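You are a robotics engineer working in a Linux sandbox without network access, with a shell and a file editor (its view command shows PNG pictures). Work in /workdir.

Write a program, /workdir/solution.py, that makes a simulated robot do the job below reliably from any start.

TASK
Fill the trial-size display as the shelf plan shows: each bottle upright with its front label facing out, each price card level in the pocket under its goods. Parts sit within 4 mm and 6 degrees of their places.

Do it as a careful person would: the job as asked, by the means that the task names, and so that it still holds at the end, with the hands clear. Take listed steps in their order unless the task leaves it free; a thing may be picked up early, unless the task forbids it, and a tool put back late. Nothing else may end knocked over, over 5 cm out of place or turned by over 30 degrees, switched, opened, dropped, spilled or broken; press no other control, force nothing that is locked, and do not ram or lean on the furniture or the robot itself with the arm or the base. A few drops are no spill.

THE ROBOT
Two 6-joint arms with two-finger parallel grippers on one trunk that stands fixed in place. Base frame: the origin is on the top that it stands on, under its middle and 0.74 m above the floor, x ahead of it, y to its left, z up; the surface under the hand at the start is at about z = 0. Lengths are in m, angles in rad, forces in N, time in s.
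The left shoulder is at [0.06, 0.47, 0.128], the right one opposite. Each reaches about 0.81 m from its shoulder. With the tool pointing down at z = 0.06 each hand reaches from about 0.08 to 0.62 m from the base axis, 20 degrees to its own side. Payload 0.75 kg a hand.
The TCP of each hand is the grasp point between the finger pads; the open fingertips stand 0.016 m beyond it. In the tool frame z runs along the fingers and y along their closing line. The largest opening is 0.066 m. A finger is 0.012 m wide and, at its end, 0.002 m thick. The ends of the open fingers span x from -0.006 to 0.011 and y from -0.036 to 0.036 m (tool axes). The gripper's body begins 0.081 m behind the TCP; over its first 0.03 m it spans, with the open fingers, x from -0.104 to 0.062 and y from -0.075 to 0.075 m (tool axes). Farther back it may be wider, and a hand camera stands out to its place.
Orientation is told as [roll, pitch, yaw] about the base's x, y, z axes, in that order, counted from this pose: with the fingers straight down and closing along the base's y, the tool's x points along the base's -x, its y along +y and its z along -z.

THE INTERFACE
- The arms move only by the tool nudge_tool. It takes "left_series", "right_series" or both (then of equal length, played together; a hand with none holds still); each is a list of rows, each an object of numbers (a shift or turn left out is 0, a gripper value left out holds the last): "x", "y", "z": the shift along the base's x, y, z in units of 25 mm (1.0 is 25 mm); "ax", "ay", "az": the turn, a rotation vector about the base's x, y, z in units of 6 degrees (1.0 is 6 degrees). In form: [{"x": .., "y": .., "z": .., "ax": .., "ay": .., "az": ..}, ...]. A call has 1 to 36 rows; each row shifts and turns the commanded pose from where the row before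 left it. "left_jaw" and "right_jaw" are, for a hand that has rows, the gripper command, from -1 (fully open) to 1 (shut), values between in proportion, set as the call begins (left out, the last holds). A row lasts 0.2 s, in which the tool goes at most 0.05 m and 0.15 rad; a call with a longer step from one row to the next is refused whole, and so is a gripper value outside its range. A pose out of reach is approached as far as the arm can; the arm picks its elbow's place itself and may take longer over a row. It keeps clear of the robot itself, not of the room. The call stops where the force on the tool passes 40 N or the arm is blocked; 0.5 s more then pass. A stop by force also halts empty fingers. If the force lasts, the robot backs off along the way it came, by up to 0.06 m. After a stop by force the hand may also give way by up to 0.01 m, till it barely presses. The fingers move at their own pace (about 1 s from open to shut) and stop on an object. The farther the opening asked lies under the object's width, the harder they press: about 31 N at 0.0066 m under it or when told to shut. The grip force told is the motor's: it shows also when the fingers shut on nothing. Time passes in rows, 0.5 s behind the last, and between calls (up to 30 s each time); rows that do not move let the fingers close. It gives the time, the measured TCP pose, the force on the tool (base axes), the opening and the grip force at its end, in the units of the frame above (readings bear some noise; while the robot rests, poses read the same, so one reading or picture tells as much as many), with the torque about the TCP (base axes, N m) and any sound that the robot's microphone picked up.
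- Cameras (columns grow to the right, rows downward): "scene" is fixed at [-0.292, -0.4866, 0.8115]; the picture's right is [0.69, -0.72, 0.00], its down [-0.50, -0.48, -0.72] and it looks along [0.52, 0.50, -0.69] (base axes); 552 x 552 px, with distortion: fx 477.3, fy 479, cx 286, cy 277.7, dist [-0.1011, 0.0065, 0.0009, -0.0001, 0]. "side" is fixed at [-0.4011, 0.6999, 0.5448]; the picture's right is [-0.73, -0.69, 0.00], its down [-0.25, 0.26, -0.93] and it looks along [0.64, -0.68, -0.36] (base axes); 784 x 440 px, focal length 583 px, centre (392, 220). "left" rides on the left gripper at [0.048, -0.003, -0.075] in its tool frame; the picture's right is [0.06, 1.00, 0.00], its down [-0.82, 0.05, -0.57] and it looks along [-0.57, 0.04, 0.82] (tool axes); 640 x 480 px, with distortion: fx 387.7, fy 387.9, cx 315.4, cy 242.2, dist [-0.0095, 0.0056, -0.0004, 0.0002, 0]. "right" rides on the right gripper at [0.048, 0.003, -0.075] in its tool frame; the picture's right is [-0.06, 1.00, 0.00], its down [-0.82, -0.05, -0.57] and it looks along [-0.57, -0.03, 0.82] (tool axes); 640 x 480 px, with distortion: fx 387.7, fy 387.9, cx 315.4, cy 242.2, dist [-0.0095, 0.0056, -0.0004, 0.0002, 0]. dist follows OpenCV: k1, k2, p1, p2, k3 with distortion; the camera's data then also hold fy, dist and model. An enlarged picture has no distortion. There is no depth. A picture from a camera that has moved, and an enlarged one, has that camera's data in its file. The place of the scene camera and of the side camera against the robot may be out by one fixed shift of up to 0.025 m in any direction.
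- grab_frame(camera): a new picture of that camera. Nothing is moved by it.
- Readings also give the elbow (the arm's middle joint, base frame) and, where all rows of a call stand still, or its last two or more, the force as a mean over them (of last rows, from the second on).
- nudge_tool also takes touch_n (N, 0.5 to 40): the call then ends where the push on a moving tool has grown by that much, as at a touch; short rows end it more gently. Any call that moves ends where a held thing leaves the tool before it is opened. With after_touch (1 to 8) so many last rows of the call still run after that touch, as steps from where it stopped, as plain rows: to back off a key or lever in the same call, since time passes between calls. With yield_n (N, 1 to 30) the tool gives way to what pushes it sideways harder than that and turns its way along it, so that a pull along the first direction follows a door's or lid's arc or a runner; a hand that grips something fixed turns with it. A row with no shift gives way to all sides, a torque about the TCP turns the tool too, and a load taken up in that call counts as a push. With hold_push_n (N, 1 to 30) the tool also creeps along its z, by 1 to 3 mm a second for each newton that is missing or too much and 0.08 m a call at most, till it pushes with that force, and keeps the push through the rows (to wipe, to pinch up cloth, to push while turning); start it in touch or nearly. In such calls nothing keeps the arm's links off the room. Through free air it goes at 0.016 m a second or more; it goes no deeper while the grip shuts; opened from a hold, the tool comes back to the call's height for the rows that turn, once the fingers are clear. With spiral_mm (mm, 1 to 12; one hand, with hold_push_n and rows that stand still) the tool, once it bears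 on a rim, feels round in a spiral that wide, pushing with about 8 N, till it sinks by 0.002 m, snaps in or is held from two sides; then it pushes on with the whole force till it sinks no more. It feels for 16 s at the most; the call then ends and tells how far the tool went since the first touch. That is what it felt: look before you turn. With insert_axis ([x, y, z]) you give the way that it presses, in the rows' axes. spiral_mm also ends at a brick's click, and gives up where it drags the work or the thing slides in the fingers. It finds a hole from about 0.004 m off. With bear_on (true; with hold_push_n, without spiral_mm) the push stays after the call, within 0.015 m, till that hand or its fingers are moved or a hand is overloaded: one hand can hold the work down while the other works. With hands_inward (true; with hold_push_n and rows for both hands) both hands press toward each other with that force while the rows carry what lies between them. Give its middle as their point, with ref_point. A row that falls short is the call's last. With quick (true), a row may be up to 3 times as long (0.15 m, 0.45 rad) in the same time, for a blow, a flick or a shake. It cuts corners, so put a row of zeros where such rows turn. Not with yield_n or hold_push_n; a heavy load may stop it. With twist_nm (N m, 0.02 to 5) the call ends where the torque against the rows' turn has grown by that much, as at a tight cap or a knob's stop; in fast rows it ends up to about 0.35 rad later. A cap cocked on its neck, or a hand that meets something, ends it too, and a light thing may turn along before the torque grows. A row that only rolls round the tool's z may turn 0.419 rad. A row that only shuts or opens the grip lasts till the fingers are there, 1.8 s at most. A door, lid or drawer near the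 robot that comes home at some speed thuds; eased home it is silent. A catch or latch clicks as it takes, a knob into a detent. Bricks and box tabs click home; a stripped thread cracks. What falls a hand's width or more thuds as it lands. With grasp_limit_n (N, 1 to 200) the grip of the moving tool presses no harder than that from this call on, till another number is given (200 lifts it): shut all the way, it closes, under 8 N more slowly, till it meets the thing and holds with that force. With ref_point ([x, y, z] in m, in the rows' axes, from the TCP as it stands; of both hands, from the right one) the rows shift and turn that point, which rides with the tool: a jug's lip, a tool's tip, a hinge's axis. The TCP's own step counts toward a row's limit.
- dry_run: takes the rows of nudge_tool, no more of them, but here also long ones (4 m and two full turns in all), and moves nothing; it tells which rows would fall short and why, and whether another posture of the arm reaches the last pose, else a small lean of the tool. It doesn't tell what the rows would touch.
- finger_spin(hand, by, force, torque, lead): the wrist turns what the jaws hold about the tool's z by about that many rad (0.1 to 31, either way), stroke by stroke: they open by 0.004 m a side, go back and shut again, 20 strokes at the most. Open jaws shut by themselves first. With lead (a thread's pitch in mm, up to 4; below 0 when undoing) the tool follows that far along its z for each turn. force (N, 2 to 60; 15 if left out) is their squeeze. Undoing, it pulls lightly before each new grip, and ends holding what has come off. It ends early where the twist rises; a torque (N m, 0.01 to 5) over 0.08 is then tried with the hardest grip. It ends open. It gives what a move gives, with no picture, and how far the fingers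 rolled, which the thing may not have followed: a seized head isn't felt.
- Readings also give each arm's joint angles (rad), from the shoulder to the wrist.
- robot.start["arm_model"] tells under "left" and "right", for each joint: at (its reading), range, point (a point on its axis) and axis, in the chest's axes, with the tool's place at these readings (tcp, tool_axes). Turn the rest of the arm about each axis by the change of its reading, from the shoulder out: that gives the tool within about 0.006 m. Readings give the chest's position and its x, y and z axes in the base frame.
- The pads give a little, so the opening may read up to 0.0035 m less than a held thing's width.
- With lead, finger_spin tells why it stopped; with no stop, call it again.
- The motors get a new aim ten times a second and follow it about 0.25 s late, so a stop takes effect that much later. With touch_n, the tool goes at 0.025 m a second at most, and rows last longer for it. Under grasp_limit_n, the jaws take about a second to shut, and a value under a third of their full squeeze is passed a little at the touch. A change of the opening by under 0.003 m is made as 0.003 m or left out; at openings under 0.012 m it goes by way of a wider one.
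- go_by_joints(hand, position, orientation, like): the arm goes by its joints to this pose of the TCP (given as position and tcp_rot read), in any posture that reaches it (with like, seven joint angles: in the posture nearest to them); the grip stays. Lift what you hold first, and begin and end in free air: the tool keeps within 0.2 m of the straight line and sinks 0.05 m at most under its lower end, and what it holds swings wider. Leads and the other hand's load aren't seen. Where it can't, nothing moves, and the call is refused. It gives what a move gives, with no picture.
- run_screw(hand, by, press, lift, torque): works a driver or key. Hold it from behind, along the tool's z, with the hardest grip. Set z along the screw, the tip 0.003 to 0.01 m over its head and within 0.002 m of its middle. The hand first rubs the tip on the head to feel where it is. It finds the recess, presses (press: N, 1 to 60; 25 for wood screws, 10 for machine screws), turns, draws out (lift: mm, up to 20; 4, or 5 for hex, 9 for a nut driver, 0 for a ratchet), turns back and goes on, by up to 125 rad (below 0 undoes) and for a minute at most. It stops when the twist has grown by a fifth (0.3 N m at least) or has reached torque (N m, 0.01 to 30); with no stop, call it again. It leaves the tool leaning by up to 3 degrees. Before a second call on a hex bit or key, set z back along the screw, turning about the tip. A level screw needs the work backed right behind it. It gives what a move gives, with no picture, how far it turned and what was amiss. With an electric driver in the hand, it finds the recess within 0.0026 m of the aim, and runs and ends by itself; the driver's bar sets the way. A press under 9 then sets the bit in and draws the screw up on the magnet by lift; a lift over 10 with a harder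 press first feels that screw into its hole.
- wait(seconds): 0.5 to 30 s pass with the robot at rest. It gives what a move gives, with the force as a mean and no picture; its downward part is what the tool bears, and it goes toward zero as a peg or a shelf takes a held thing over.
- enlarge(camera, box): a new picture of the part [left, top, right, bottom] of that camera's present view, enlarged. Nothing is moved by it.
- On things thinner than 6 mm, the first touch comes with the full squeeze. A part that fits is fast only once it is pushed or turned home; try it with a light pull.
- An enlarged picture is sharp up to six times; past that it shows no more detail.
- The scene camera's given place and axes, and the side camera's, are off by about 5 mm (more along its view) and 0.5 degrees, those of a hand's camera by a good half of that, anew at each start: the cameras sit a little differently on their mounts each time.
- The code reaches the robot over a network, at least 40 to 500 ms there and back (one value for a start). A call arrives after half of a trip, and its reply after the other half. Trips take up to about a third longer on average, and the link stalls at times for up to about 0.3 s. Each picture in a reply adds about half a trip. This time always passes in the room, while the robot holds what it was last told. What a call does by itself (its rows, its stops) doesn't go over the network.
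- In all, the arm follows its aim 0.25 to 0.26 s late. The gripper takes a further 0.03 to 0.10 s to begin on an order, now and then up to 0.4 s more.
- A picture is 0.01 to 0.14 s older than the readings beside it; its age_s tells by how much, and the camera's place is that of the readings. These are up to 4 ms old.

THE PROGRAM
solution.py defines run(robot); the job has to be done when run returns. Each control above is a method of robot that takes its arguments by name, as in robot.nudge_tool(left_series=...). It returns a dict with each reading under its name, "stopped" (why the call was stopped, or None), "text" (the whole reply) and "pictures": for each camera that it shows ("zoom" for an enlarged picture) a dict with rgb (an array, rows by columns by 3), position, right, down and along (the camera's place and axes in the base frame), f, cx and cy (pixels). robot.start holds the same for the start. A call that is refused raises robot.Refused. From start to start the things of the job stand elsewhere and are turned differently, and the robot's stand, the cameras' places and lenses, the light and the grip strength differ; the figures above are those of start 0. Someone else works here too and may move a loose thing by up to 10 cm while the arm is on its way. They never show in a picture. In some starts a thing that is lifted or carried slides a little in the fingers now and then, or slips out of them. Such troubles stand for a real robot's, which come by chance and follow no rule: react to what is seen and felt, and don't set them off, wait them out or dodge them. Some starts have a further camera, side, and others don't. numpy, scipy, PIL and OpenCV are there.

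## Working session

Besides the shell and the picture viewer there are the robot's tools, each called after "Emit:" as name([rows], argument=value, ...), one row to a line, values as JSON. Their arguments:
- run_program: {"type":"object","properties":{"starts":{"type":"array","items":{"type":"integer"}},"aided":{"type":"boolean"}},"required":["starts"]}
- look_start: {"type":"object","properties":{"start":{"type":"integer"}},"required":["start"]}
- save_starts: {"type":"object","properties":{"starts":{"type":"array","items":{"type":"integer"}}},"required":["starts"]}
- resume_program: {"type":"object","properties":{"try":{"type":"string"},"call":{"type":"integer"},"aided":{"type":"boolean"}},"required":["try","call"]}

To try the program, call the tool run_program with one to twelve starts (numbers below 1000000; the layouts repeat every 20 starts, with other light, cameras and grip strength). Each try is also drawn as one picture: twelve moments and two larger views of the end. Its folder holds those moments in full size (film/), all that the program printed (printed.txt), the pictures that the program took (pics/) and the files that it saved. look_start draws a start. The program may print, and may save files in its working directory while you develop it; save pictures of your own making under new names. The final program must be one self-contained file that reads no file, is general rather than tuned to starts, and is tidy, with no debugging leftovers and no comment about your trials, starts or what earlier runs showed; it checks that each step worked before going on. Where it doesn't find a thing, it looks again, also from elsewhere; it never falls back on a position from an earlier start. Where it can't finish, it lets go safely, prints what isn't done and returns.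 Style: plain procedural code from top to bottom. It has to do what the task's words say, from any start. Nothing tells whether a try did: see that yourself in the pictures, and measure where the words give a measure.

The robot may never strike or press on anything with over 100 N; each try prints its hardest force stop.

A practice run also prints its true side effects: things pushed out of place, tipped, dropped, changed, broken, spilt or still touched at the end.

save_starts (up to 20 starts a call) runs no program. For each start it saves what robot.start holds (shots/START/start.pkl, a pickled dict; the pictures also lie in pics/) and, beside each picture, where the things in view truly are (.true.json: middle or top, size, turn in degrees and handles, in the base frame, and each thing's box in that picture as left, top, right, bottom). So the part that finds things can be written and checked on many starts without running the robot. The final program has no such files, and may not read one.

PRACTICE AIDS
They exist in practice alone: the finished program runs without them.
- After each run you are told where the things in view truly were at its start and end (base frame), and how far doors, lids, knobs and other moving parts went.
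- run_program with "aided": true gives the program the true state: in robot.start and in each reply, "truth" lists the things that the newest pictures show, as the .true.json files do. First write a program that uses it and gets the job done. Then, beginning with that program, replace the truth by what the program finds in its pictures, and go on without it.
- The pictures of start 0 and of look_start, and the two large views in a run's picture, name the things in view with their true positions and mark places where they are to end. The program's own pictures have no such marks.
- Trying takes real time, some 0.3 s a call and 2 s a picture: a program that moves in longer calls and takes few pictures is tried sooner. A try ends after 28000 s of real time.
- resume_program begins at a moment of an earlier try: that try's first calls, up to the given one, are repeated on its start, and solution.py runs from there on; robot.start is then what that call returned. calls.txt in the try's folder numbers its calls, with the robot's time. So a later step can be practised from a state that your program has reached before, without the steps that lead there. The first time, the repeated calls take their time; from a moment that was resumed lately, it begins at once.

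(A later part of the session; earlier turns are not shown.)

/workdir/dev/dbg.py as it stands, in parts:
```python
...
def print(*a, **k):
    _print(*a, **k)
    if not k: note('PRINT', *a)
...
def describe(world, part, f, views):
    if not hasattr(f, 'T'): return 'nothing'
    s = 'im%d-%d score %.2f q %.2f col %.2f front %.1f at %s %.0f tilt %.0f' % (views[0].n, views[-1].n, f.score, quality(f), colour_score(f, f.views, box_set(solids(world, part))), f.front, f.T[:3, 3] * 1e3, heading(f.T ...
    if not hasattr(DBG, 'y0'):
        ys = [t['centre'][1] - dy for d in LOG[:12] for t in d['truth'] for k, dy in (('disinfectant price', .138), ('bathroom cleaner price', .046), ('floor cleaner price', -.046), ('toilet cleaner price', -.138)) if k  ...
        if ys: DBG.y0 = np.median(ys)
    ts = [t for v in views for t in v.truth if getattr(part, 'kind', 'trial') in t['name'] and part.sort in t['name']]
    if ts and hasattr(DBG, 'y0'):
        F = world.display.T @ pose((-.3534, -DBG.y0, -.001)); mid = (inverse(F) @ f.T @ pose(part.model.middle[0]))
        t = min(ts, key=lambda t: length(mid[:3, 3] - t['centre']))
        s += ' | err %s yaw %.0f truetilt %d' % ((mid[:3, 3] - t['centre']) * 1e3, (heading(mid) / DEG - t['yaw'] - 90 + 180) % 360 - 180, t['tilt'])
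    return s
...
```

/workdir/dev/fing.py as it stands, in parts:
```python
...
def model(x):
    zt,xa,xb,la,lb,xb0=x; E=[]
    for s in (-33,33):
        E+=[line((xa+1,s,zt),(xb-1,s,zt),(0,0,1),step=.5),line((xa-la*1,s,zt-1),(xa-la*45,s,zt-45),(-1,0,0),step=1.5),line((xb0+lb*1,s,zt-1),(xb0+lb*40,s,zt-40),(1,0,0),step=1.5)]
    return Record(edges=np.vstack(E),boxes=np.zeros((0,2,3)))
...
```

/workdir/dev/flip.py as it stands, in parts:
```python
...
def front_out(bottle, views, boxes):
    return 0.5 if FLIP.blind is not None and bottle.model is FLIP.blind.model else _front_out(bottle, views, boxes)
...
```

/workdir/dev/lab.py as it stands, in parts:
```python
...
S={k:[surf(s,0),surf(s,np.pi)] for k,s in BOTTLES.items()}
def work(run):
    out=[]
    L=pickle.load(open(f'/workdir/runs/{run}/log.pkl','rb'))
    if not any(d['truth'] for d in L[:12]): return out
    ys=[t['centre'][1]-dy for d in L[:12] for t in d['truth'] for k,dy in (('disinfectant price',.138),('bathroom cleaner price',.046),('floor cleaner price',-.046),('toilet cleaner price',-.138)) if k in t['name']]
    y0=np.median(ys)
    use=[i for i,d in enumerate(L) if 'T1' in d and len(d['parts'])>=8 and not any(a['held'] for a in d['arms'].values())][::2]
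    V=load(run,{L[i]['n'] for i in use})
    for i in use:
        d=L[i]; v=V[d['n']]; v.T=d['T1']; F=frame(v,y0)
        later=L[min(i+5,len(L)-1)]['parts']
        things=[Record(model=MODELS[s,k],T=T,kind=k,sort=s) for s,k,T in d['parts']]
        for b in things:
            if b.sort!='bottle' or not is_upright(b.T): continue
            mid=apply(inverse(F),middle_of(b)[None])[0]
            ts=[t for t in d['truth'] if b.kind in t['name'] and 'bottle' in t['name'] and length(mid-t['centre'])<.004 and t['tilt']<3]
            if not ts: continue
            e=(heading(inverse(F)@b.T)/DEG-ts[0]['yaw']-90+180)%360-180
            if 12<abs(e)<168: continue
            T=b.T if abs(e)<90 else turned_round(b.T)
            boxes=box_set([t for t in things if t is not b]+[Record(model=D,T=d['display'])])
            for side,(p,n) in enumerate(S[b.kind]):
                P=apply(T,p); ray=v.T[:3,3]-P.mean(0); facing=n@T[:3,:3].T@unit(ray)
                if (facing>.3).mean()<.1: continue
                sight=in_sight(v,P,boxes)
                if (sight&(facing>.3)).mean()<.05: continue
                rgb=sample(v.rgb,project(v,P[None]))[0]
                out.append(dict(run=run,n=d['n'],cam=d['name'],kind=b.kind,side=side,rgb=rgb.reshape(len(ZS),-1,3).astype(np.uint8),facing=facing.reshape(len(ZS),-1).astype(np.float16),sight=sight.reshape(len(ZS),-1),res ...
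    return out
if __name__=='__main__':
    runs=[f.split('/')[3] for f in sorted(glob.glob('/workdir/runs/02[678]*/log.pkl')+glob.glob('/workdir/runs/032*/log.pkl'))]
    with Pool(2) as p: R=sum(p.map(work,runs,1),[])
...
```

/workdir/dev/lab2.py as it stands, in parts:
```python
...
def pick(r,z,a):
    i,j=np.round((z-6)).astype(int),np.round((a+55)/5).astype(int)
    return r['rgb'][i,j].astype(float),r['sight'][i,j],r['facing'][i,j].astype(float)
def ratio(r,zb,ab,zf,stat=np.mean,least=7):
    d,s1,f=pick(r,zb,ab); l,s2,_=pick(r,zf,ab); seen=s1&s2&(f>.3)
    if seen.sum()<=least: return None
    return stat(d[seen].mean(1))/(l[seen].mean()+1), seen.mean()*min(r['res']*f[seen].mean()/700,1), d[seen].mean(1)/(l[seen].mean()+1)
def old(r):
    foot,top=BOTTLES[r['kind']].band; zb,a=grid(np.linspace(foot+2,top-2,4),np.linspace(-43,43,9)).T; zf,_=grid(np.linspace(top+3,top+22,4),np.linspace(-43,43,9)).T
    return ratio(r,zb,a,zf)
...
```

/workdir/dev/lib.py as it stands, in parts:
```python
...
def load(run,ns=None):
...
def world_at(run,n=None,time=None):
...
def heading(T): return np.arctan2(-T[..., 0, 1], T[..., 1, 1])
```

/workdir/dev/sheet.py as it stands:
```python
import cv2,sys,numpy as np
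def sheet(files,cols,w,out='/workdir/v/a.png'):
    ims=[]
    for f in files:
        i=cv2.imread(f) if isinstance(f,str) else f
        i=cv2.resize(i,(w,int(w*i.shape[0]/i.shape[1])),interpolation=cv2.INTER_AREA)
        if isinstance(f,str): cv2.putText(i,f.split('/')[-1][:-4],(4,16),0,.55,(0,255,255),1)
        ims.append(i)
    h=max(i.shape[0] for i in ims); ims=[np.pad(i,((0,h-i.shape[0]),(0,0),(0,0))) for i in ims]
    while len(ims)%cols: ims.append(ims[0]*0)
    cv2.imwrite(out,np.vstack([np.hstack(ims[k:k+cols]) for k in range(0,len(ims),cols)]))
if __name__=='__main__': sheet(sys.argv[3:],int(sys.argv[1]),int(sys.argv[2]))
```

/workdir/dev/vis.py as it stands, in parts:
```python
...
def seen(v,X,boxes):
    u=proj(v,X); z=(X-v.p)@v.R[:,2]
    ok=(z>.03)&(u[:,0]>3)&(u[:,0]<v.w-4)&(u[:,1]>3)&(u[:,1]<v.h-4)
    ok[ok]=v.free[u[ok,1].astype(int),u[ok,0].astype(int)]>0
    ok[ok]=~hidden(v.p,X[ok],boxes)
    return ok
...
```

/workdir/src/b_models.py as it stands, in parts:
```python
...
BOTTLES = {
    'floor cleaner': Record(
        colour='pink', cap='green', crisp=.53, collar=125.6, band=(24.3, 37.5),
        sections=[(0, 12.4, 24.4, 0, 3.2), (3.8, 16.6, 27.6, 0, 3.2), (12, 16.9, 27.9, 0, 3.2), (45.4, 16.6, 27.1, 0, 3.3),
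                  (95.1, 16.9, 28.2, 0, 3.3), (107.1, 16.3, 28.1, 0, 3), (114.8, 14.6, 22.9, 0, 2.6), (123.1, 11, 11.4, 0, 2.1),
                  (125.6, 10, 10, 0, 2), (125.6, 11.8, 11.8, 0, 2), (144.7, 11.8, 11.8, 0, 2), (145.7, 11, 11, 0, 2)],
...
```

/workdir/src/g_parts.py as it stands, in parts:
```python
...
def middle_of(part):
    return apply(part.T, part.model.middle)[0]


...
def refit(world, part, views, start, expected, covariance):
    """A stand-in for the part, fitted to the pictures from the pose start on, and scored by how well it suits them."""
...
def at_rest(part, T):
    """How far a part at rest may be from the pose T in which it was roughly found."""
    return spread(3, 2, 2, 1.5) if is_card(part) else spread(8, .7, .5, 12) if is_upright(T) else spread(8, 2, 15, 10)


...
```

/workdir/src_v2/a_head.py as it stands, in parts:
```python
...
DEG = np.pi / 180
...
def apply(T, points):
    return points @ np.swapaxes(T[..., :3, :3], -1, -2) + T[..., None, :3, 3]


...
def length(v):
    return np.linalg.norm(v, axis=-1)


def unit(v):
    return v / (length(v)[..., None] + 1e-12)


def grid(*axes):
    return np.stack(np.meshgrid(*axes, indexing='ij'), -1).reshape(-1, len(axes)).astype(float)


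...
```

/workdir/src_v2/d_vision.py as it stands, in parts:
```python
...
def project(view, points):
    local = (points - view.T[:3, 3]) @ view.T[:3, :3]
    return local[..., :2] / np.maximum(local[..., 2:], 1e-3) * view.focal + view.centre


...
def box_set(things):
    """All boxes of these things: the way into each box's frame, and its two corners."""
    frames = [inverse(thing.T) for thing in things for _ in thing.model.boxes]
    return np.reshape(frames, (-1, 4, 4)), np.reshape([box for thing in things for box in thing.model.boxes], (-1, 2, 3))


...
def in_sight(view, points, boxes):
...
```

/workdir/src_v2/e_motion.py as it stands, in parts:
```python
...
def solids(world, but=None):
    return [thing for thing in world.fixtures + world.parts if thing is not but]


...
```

```bash
cd /workdir && grep -n "bathroom cleaner bottle\|FAULT" runs/034_start225/log.txt | grep -v "PRINT Recov" | sed 's/ sd \[[^]]*\]//; s/cleaner //; s/  */ /g; s/\[ /[/g; s/truetilt/tt/; s/moved \[[^]]*\]//' | cut -c1-190 | head -48; grep -c FAULT runs/034_*/log.txt
```

```text
6:51 find bathroom bottle False im1-8 score 0.74 q 0.59 col 0.26 front 1.6 at [473. 427.4 0.4] 77 tilt 0 | err [-0.1 1. 1.4] yaw 0 tt 0 cpu 2.6
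7:51 find bathroom bottle False im1-8 score 0.72 q 0.55 col 0.38 front 0.5 at [325.6 -105.5 0.3] 86 tilt 0 | err [-0.4 -1.1 1.3] yaw 2 tt 0 cpu 1.7
17:102 locate bathroom bottle im1-8 score 0.74 q 0.59 col 0.26 front 1.6 at [472.9 427.4 0.7] 77 tilt 0 | err [-0.1 1.1 1.6] yaw 0 tt 0  sc119/200 ri10/45 le0/0 si121/179 le74/105 le102/176 
18:102 locate bathroom bottle im1-8 score 0.72 q 0.55 col 0.38 front 0.5 at [325.6 -105.5 0.5] 86 tilt 0 | err [-0.4 -1.1 1.4] yaw 2 tt 0  sc109/171 ri54/113 le96/175 si30/69 le0/0 le112/171
176:921 CARRY call 484 bathroom bottle right cost 2.2 thick 24 [325.6 -105.5 0.5] -> [400.1 0.9 71.2] az 45 pitch 22 cpu 0.0
179:934 locate bathroom bottle im163-166 score 0.89 q 0.66 col 0.47 front 0.9 at [325.2 -104. -0.1] -99 tilt 0 | err [-0.7 0.1 0.9] yaw 177 tt 0  ri39/57 sc114/167 le123/175 si37/66
180:934 PRINT pick: the bathroom bottle is not where it was
182:944 AGAIN bathroom bottle
183:944 find bathroom bottle True im167-170 score 0.65 q 0.56 col 0.32 front -0.0 at [325.8 -104.4 0.4] 88 tilt 0 | err [-0.4 -0.2 1.3] yaw 4 tt 0 cpu 1.9
184:944 locate bathroom bottle im167-170 score 0.62 q 0.54 col 0.29 front -0.0 at [325.7 -104.8 0.5] -96 tilt 0 | err [-0.5 -0.5 1.5] yaw 180 tt 0  sc100/147 ri52/112 le101/180 si24/66
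185:956 locate bathroom bottle im167-171 score 0.74 q 0.57 col 0.33 front 1.1 at [325.8 -105. 0.1] 86 tilt 0 | err [-0.4 -0.7 1.1] yaw 2 tt 0  sc117/170 ri54/112 le90/171 si26/59 ri121/198
188:968 FAULT flip disinfectant bottle
209:1076 CARRY call 571 bathroom bottle left cost 2.3 thick 24 [472.9 427.4 0.7] -> [400.1 0.9 71.2] az -60 pitch 22 cpu 0.0
210:1076 FAULT flip bathroom bottle
213:1090 locate bathroom bottle im199-201 score 0.90 q 0.67 col 0.54 front 0.5 at [472.1 426.7 0.6] -108 tilt 0 | err [-0.9 0.4 1.6] yaw 176 tt 0  le42/68 sc120/190 si121/159
220:1143 held1 bathroom bottle im202-205 score 0.83 q 0.59 col 0.53 front 0.5 at [399.1 0.6 102.4] 5 tilt 1 | err [-0.4 -0.7 1.3] yaw -180 tt 0  le44/55 sc80/144 ri86/170 si97/147
223:1159 held1 bathroom bottle im206-209 score 0.84 q 0.62 col 0.50 front 0.5 at [400.3 -0.7 77.9] 1 tilt 1 | err [-0.4 -0.4 0.8] yaw -179 tt 1  le44/56 sc63/103 ri97/178 si90/131
226:1175 held1 bathroom bottle im210-213 score 0.82 q 0.59 col 0.52 front 0.5 at [400.1 1. 78. ] 0 tilt 0 | err [-0.6 -0.8 1. ] yaw -179 tt 1  le43/56 sc54/99 ri95/180 si89/131
228:1181 held1 bathroom bottle im214-217 score 0.85 q 0.61 col 0.55 front 0.5 at [400.1 0. 72.5] 0 tilt 0 | err [-0.8 -0.5 1.5] yaw -179 tt 1  le42/56 sc52/90 ri96/177 si89/130
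232:1193 locate bathroom bottle im218-221 score 0.97 q 0.68 col 0.57 front 1.5 at [400.3 0.2 72.1] 178 tilt 0 | err [-0.8 -0.8 1. ] yaw -1 tt 0  le53/61 sc83/123 ri99/175 si103/133
255:1335 CARRY call 716 bathroom bottle right cost 6.0 thick 24 [400.3 0.2 72.1] -> [105. -148.6 0. ] az -0 pitch 22 cpu 2.9
258:1356 locate bathroom bottle im250-253 score 1.07 q 0.76 col 0.60 front 2.2 at [399.7 1. 72. ] 179 tilt 0 | err [-1.5 -0.1 1. ] yaw -0 tt 0  ri46/56 sc152/206 le95/118 si104/134
265:1400 held44 bathroom bottle im254-254 score 0.49 q 0.46 col 0.17 front 0.0 at [95.4 -146.1 26.3] 119 tilt 4 | err [-5. 0.5 1.1] yaw -1 tt 1  ri33/62
267:1400 PRINT deliver: the bathroom bottle is not to be seen in the fingers
270:1416 held1 bathroom bottle im255-256 score 0.98 q 0.74 col 0.50 front 1.0 at [104.6 -148.3 23.6] 120 tilt 1 | err [-1. 0.6 0.6] yaw 0 tt 1  ri35/62 le154/185
273:1424 held1 bathroom bottle im257-259 score 1.01 q 0.73 col 0.55 front 1.5 at [106.6 -149.2 0.5] 120 tilt 0 | err [-0.9 0.3 1.4] yaw -0 tt 0  ri35/64 le155/185 si52/73
277:1435 locate bathroom bottle im260-262 score 1.06 q 0.77 col 0.58 front 1.5 at [106.5 -150.2 -0.1] 120 tilt 0 | err [-0.8 -1.1 0.8] yaw -0 tt 0  ri41/58 le164/192 si52/74
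278:1451 AGAIN bathroom bottle
279:1451 locate bathroom bottle im263-266 score 0.76 q 0.63 col 0.33 front 0.4 at [106.1 -150.4 -0.2] 120 tilt 0 | err [-1.4 -1.2 0.7] yaw 0 tt 0  sc133/197 ri31/75 le42/53 si17/21
281:1455 CARRY call 783 bathroom bottle right cost 2.0 thick 24 [106.1 -150.4 -0.2] -> [400.1 0.9 71.2] az 60 pitch 22 cpu 0.0
284:1469 locate bathroom bottle im271-273 score 0.87 q 0.72 col 0.35 front 0.7 at [105.3 -150.5 -0.4] 120 tilt 0 | err [-2.3 -1.4 0.6] yaw 0 tt 0  ri37/54 sc135/196 le66/74
291:1512 held1 bathroom bottle im274-277 score 0.94 q 0.71 col 0.45 front 2.0 at [397.6 1.9 101.8] 0 tilt 1 | err [-0.8 0.2 0.7] yaw 0 tt 0  ri39/58 sc122/177 le130/177 si105/140
294:1528 held1 bathroom bottle im278-281 score 0.98 q 0.70 col 0.54 front 1.8 at [400.8 0.1 77.6] 0 tilt 0 | err [-0.8 -0.6 0.6] yaw -0 tt 1  ri34/57 sc90/136 le127/172 si97/127
297:1544 held1 bathroom bottle im282-285 score 0.94 q 0.69 col 0.50 front 1.7 at [400.4 0.6 75.2] 0 tilt 0 | err [-0.2 -0.1 1.1] yaw -0 tt 1  ri34/57 sc87/129 le123/173 si95/127
299:1550 held1 bathroom bottle im286-289 score 0.93 q 0.68 col 0.48 front 1.7 at [399. -0.3 72.4] 0 tilt 0 | err [-0.4 -0.2 1.3] yaw -0 tt 0  ri32/57 sc79/122 le123/169 si96/128
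302:1564 held1 bathroom bottle im290-293 score 0.96 q 0.70 col 0.51 front 1.7 at [400.2 0.1 77.8] 0 tilt 0 | err [-0.2 0.2 0.7] yaw 0 tt 1  ri34/57 sc86/130 le126/167 si97/129
304:1570 held1 bathroom bottle im294-297 score 0.94 q 0.70 col 0.48 front 1.7 at [401.1 1.2 72.1] 0 tilt 0 | err [-0.8 0.4 1.1] yaw 0 tt 1  ri33/56 sc84/123 le125/171 si96/126
308:1582 locate bathroom bottle im298-301 score 0.94 q 0.73 col 0.42 front 1.8 at [401.5 1.3 71.9] 0 tilt 0 | err [-0.6 0.3 0.9] yaw 0 tt 0  ri44/58 sc104/150 le136/184 si107/139
387:1958 CARRY call 1096 bathroom bottle right cost 1.4 thick 24 [325.8 -105. 0.1] -> [332.1 0.7 41. ] az -150 pitch -7 cpu 0.0
390:1972 locate bathroom bottle im385-388 score 0.89 q 0.64 col 0.52 front 0.7 at [325.4 -103.8 -0.2] -98 tilt 0 | err [-0.7 0.3 0.7] yaw 177 tt 0  ri79/131 sc107/161 le121/175 si35/60
391:1972 PRINT pick: the bathroom bottle is not where it was
393:1983 AGAIN bathroom bottle
394:1983 locate bathroom bottle im389-392 score 0.72 q 0.54 col 0.36 front 0.7 at [325.6 -104.5 -0.1] 85 tilt 0 | err [-0.6 -0.4 0.8] yaw 1 tt 0  sc114/171 ri109/207 le87/171 si23/56
439:2193 CARRY call 1238 bathroom bottle right cost 1.6 thick 24 [325.6 -104.5 -0.1] -> [332.1 0.7 41. ] az 0 pitch 15 cpu 0.0
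442:2206 locate bathroom bottle im444-447 score 0.89 q 0.67 col 0.49 front 0.6 at [325.5 -103.6 -0.2] -98 tilt 0 | err [-0.6 0.3 0.8] yaw 177 tt 0  ri52/64 sc101/156 le125/175 si37/68
443:2206 PRINT pick: the bathroom bottle is not where it was
445:2216 AGAIN bathroom bottle
446:2216 locate bathroom bottle im448-451 score 0.72 q 0.54 col 0.34 front 0.9 at [325.6 -104.6 -0.1] 86 tilt 0 | err [-0.5 -0.5 0.8] yaw 1 tt 0  sc112/171 ri105/207 le86/172 si29/60
runs/034_start143/log.txt:2
runs/034_start148/log.txt:2
runs/034_start150/log.txt:2
runs/034_start152/log.txt:2
runs/034_start157/log.txt:0
runs/034_start225/log.txt:2
```

```bash
cd /workdir/dev && cat > lab5.py <<'E'
from lib import *
run='034_start225'; ims=[]
L={d['n']:d for d in pickle.load(open(f'/workdir/runs/{run}/log.pkl','rb'))}
for ns in ((163,164,165,166),(385,386,387,388)):
    V=load(run,ns); w=world_at(run,ns[0]); views=[V[n] for n in ns]
    for v in views: v.T,v.covariance=L[v.n]['T1'],L[v.n]['cov1']
    p=min(w.parts,key=lambda p:length(p.T[:3,3]-[.325,-.105,0]))
    f=refit(w,p,views,p.T,p.T,at_rest(p,p.T)); boxes=box_set(solids(w,p))
    print(heading(f.T)/DEG,f.front,[(v.name,round(float(front_out(f,[v],boxes)),2)) for v in f.views])
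    for v in f.views:
        k=6; c=project(v,middle_of(f)[None,None])[0,0]; r=int(.085*v.focal[0]/length(v.T[:3,3]-middle_of(f)))
        im=cv2.resize((255*(v.rgb[...,::-1]/255.)**.7).astype(np.uint8),None,fx=k,fy=k,interpolation=cv2.INTER_CUBIC)
        for band,field,n in f.model.bands:
            band,field=apply(f.T,band),apply(f.T,field); ray=v.T[:3,3]-band.mean(0); seen=(n@f.T[:3,:3].T@unit(ray)>.3)&in_sight(v,band,boxes)&in_sight(v,field,boxes)
            for P,col in ((band,(0,0,255)),(field,(0,255,0))):
                for u in project(v,P[None,seen])[0]: cv2.circle(im,tuple(int(a) for a in (u+.5)*k),max(r//25,2),col,-1)
        ims.append(cv2.resize(cv2.getRectSubPix(im,(2*r*k,2*r*k),tuple(map(float,c*k))),(380,380),interpolation=cv2.INTER_AREA))
sheet(ims,4,380)
E
python3 lab5.py
```

```text
84.68101576081516 -0.9856943998286751 [('right', 0.0), ('scene', 0.0), ('left', -0.58), ('side', -0.4)]
84.4238016047099 -0.6978724877553186 [('right', 0.0), ('scene', 0.0), ('left', -0.39), ('side', -0.31)]
```

View /workdir/v/a.png

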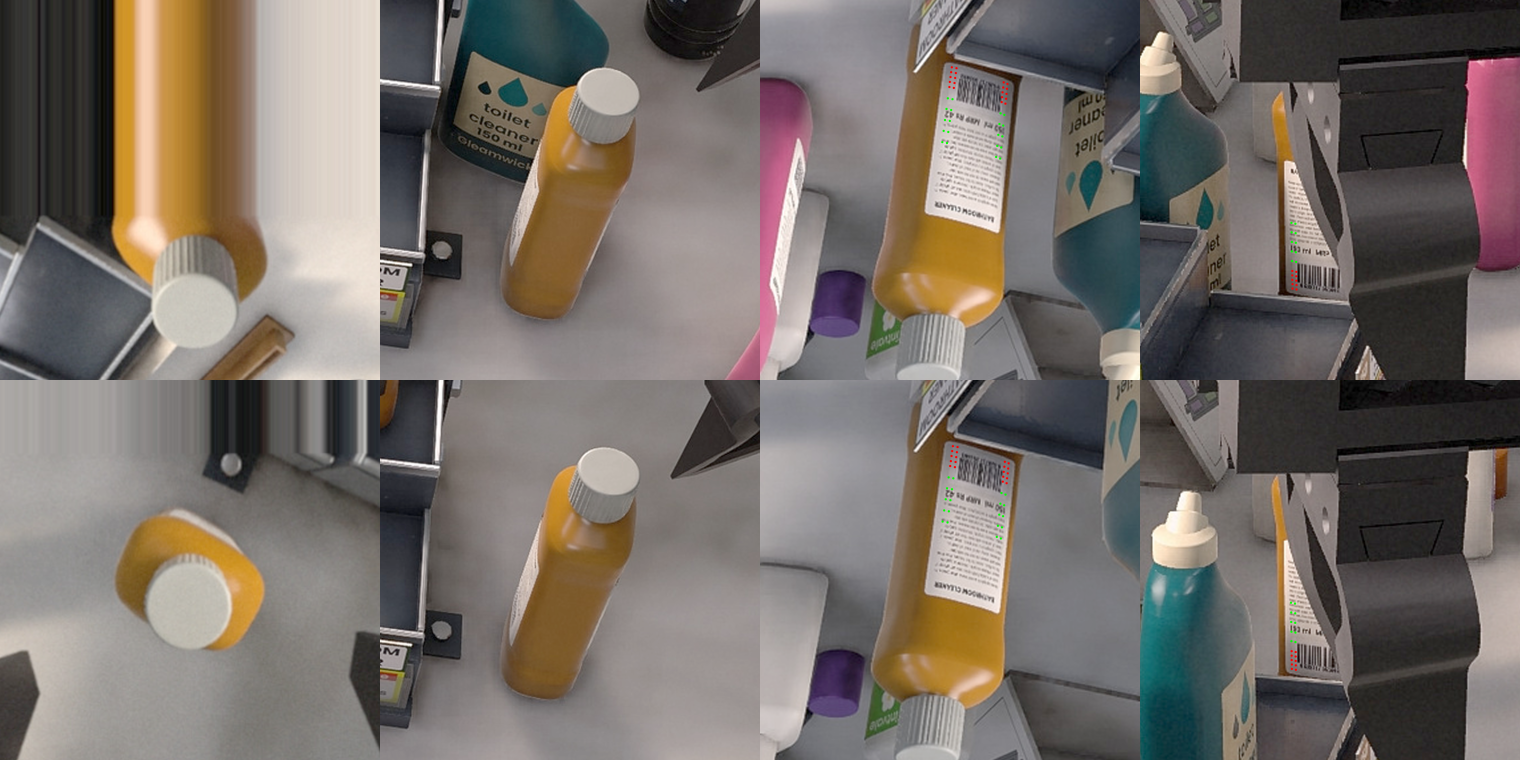

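```bash
cd /workdir/dev && sed -i "s#boxes=box_set(\[t for t in things if t is not b\]+\[Record(model=D,T=d\['display'\])\])#boxes=box_set([t for t in things if t is not b]+[Record(model=m,T=T_) for m,T_ in zip(FIX,d['fixtures'])])#; s#^def work#FIX=[D,board_model(),rail_model()]\ndef work#; s#glob.glob('/workdir/runs/032\*/log.pkl')#glob.glob('/workdir/runs/03[24]*/log.pkl')#" lab.py && python3 lab.py && cat > lab6.py <<'E'
from lab2 import *
def zones(kind,above=24,gap=2):
    spec=BOTTLES[kind]; foot,top=spec.band; h=spec.labels[1][0]-8
    z,a=grid(np.r_[np.linspace(foot+2,top-gap,4),np.linspace(top+gap+1,top+above,6)],np.r_[-h,-h+5,np.linspace(-20,20,5),h-5,h]).T
    return z,a,z<top,abs(a)<25
for k in BOTTLES:
    z,a,band,mid=zones(k); line=k[:4]
    for side in (0,1):
        V=[]
        for r in R:
            if r['kind']==k and r['side']==side and r['res']>700:
                c,s,f=pick(r,z,a)
                if (s&(f>.3)).all():
                    l=np.log(c.mean(1)+2); V.append([l[m].mean()-l[~band&~mid].mean() for m in (band&~mid,band&mid,~band&mid)])
        line+='  %s %s'%(np.median(V,0),np.std(V,0))
    print(line)
def test(r,F,B,above,lin,gap=2):
    z,a,band,mid=zones(r['kind'],above,gap); c,s,f=pick(r,z,a); seen=s&(f>.3)
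    if seen.sum()<12: return None
    zone=np.where(band,np.where(mid,1,0),np.where(mid,2,3)); tf,tb=np.r_[F,0][zone],np.r_[B,0][zone]
    def rest(v,m):
        A=np.c_[np.ones(m.sum()),z[m]][:,:1+lin]; return v[m]-A@np.linalg.lstsq(A,v[m],rcond=None)[0]
    t=rest(tf-tb,seen); full=rest(tf-tb,seen|True); l=np.log(c.mean(1)+2)
    return (t@(l-(tf+tb)/2)[seen])/(t@t+1e-6), (t@t)/(full@full)*min(r['res']*f[seen].mean()/700,1)
def score(name,fn):
    out=[]; tot=[]
    for k in BOTTLES:
        v=np.array([(e[0],e[1],r['side']) for r in R if r['kind']==k for e in [fn(r)] if e]); ev=v[:,1]*np.clip(v[:,0],-1,1)*(1-2*v[:,2]); tot.append(ev)
        out.append('%s F %.2f/%.1f%% B %.2f/%.1f%%'%(k[:2],ev[v[:,2]==0].mean(),100*(ev[v[:,2]==0]<-.15).mean(),ev[v[:,2]==1].mean(),100*(ev[v[:,2]==1]<-.15).mean()))
    t=np.concatenate(tot); print(name,' | '.join(out),' sum %.0f  <-.15: %d <-.3: %d'%(t.sum(),(t<-.15).sum(),(t<-.3).sum()))
if __name__=='__main__':
    def cur(r):
        spec=BOTTLES[r['kind']]; foot,top=spec.band; h=spec.labels[1][0]; an=np.array([-(h-8),-(h-13),h-13,h-8])
        zb,a=grid(np.linspace(foot+2,top-2,5),an).T; e=ratio(r,zb,a,np.interp(zb,(foot+2,top-2),(top+3,top+22)),least=3); return e and ((.73-e[0])/.2,e[1])
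    score('old',lambda r:(e:=old(r)) and ((.7-e[0])/.2,e[1])); score('cur',cur)
    for above,lin in ((24,0),(24,1),(30,1),(15,1)):
        score('%d %d'%(above,lin),lambda r:(e:=test(r,(-.8,-.65,-.1),(0,-.45,-.05),above,lin)) and (e[0]*3.5,e[1]))
E
python3 lab6.py
```

```text
15064
floo  [-0.84 -0.79 -0.12] [0.23 0.25 0.07]  [-0.02 -0.26 -0.02] [0.09 0.15 0.09]
toil  [-0.81 -0.82 -0.18] [0.35 0.35 0.09]  [-0.01 -0.26 -0.01] [0.09 0.11 0.03]
bath  [-0.79 -0.79 -0.13] [0.24 0.27 0.08]  [-0.04 -0.32 -0.02] [0.21 0.28 0.1 ]
disi  [-0.84 -0.82 -0.14] [0.29 0.32 0.14]  [ 0.06 -0.28 -0.08] [0.1  0.14 0.09]
old fl F 0.36/2.3% B 0.36/2.1% | to F 0.39/1.8% B 0.25/8.7% | ba F 0.41/0.9% B 0.23/12.5% | di F 0.35/1.5% B 0.30/0.1%  sum 3671  <-.15: 271 <-.3: 166
cur fl F 0.42/0.7% B 0.43/0.4% | to F 0.40/0.6% B 0.32/3.8% | ba F 0.40/1.0% B 0.30/4.8% | di F 0.35/2.0% B 0.35/0.8%  sum 4368  <-.15: 164 <-.3: 99
24 0 fl F 0.38/1.4% B 0.44/0.4% | to F 0.36/1.8% B 0.38/4.3% | ba F 0.39/1.7% B 0.34/3.0% | di F 0.30/2.8% B 0.33/0.7%  sum 4296  <-.15: 235 <-.3: 135
24 1 fl F 0.34/1.4% B 0.35/1.8% | to F 0.30/3.1% B 0.35/1.8% | ba F 0.40/1.5% B 0.31/1.0% | di F 0.25/4.2% B 0.31/0.7%  sum 3837  <-.15: 285 <-.3: 152
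30 1 fl F 0.38/0.8% B 0.39/1.5% | to F 0.30/3.3% B 0.34/1.3% | ba F 0.39/1.4% B 0.35/0.8% | di F 0.23/5.2% B 0.30/1.2%  sum 3927  <-.15: 300 <-.3: 150
15 1 fl F 0.36/1.4% B 0.29/2.6% | to F 0.30/3.3% B 0.30/1.8% | ba F 0.38/2.2% B 0.28/1.3% | di F 0.23/6.6% B 0.29/0.8%  sum 3582  <-.15: 366 <-.3: 195
```

```bash
cd /workdir/dev && cat > lab7.py <<'E'
from lab2 import *
from lab6 import score
PIC={'floor cleaner':(68,84),'toilet cleaner':(60,72),'bathroom cleaner':(70,86),'disinfectant':(66,73)}
def pair(r,zd,ad,zl,al):
    d,s1,f=pick(r,zd,ad); l,s2,f2=pick(r,zl,al); seen=s1&s2&(f>.3)&(f2>.3)
    if seen.sum()<=3: return None
    return d[seen].mean()/(l[seen].mean()+1), seen.mean()*min(r['res']*f[seen].mean()/700,1)
def band(r):
    spec=BOTTLES[r['kind']]; foot,top=spec.band; h=spec.labels[1][0]; an=np.array([-(h-8),-(h-13),h-13,h-8])
    zb,a=grid(np.linspace(foot+2,top-2,5),an).T; return pair(r,zb,a,np.interp(zb,(foot+2,top-2),(top+3,top+22)),a)
def pic(r,mode=0):
    spec=BOTTLES[r['kind']]; foot,top=spec.band; h=spec.labels[1][0]; lo,hi=PIC[r['kind']]
    z,a=grid(np.linspace(lo,hi,5),np.array([-15,-5,5,15])).T
    if mode==0: return pair(r,z,a,np.interp(z,(lo,hi),(top+3,top+22)),np.sign(a)*(h-8-5*(abs(a)<10)))
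    return pair(r,z,a,np.interp(z,(lo,hi),(top+3,top+22)),a)
for mode in (0,1):
  for k in BOTTLES:
    line=''
    for side in (0,1):
        v=np.array([e for r in R if r['kind']==k and r['side']==side for e in [pic(r,mode)] if e]); v=v[v[:,1]>.3]
        line+='  %d '%len(v)+str(np.percentile(v[:,0],[1,5,25,50,75,95,99]))
    print(mode,k[:5],line)
def both(r,w,t,s,kinds):
    a,b=band(r),pic(r) if r['kind'] in kinds else None; ev=0
    if a: ev+=a[1]*np.clip((.73-a[0])/.2,-1,1)
    if b: ev+=w*b[1]*np.clip((t-b[0])/s,-1,1)
    return (a or b) and (np.sign(ev),abs(ev))
score('band',lambda r:both(r,0,1,1,[]))
for w,t,s in ((.5,.85,.12),(.7,.85,.15),(1,.85,.15),(.7,.82,.15)):
    score('%s %s %s'%(w,t,s),lambda r:both(r,w,t,s,list(BOTTLES)))
E
python3 lab7.py | tail -13
```

```text
0 floor   1262 [0.67 0.72 0.77 0.8  0.85 0.92 1.04]  453 [0.82 0.86 0.92 0.95 0.99 1.1  1.27]
0 toile   1433 [0.47 0.54 0.62 0.7  0.77 0.91 1.11]  228 [0.62 0.94 0.97 1.01 1.11 1.35 1.46]
0 bathr   999 [0.68 0.73 0.78 0.82 0.85 0.91 1.  ]  469 [0.84 0.89 0.94 0.98 1.1  1.23 1.38]
0 disin   1020 [0.55 0.63 0.73 0.79 0.86 0.99 1.18]  269 [0.52 0.75 0.87 0.92 0.98 1.11 1.31]
1 floor   1354 [0.78 0.82 0.89 0.94 0.99 1.06 1.13]  483 [0.84 0.89 0.95 0.99 1.03 1.18 1.42]
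1 toile   1675 [0.56 0.63 0.73 0.82 0.9  1.02 1.16]  253 [0.69 0.93 0.99 1.01 1.09 1.44 1.52]
1 bathr   1284 [0.79 0.85 0.91 0.94 0.98 1.04 1.12]  547 [0.88 0.92 0.96 0.99 1.09 1.27 1.43]
1 disin   1385 [0.73 0.8  0.88 0.92 0.97 1.07 1.14]  374 [0.82 0.9  0.96 0.98 1.01 1.07 1.19]
band fl F 0.42/0.7% B 0.43/0.4% | to F 0.40/0.6% B 0.32/3.8% | ba F 0.40/1.0% B 0.30/4.8% | di F 0.35/2.0% B 0.35/0.8%  sum 4363  <-.15: 164 <-.3: 99
0.5 0.85 0.12 fl F 0.46/0.8% B 0.56/0.1% | to F 0.51/1.1% B 0.47/1.8% | ba F 0.42/1.3% B 0.43/1.3% | di F 0.38/2.2% B 0.40/0.8%  sum 5461  <-.15: 154 <-.3: 71
0.7 0.85 0.15 fl F 0.47/1.1% B 0.59/0.1% | to F 0.55/1.3% B 0.52/1.5% | ba F 0.43/1.5% B 0.47/1.4% | di F 0.39/2.4% B 0.42/0.8%  sum 5744  <-.15: 172 <-.3: 89
1 0.85 0.15 fl F 0.51/1.7% B 0.67/0.1% | to F 0.62/1.6% B 0.61/2.0% | ba F 0.46/2.5% B 0.56/1.0% | di F 0.41/2.7% B 0.46/0.8%  sum 6336  <-.15: 216 <-.3: 110
0.7 0.82 0.15 fl F 0.42/1.5% B 0.63/0.1% | to F 0.52/1.5% B 0.54/1.5% | ba F 0.37/1.9% B 0.50/1.3% | di F 0.35/2.8% B 0.44/0.8%  sum 5448  <-.15: 202 <-.3: 92
```

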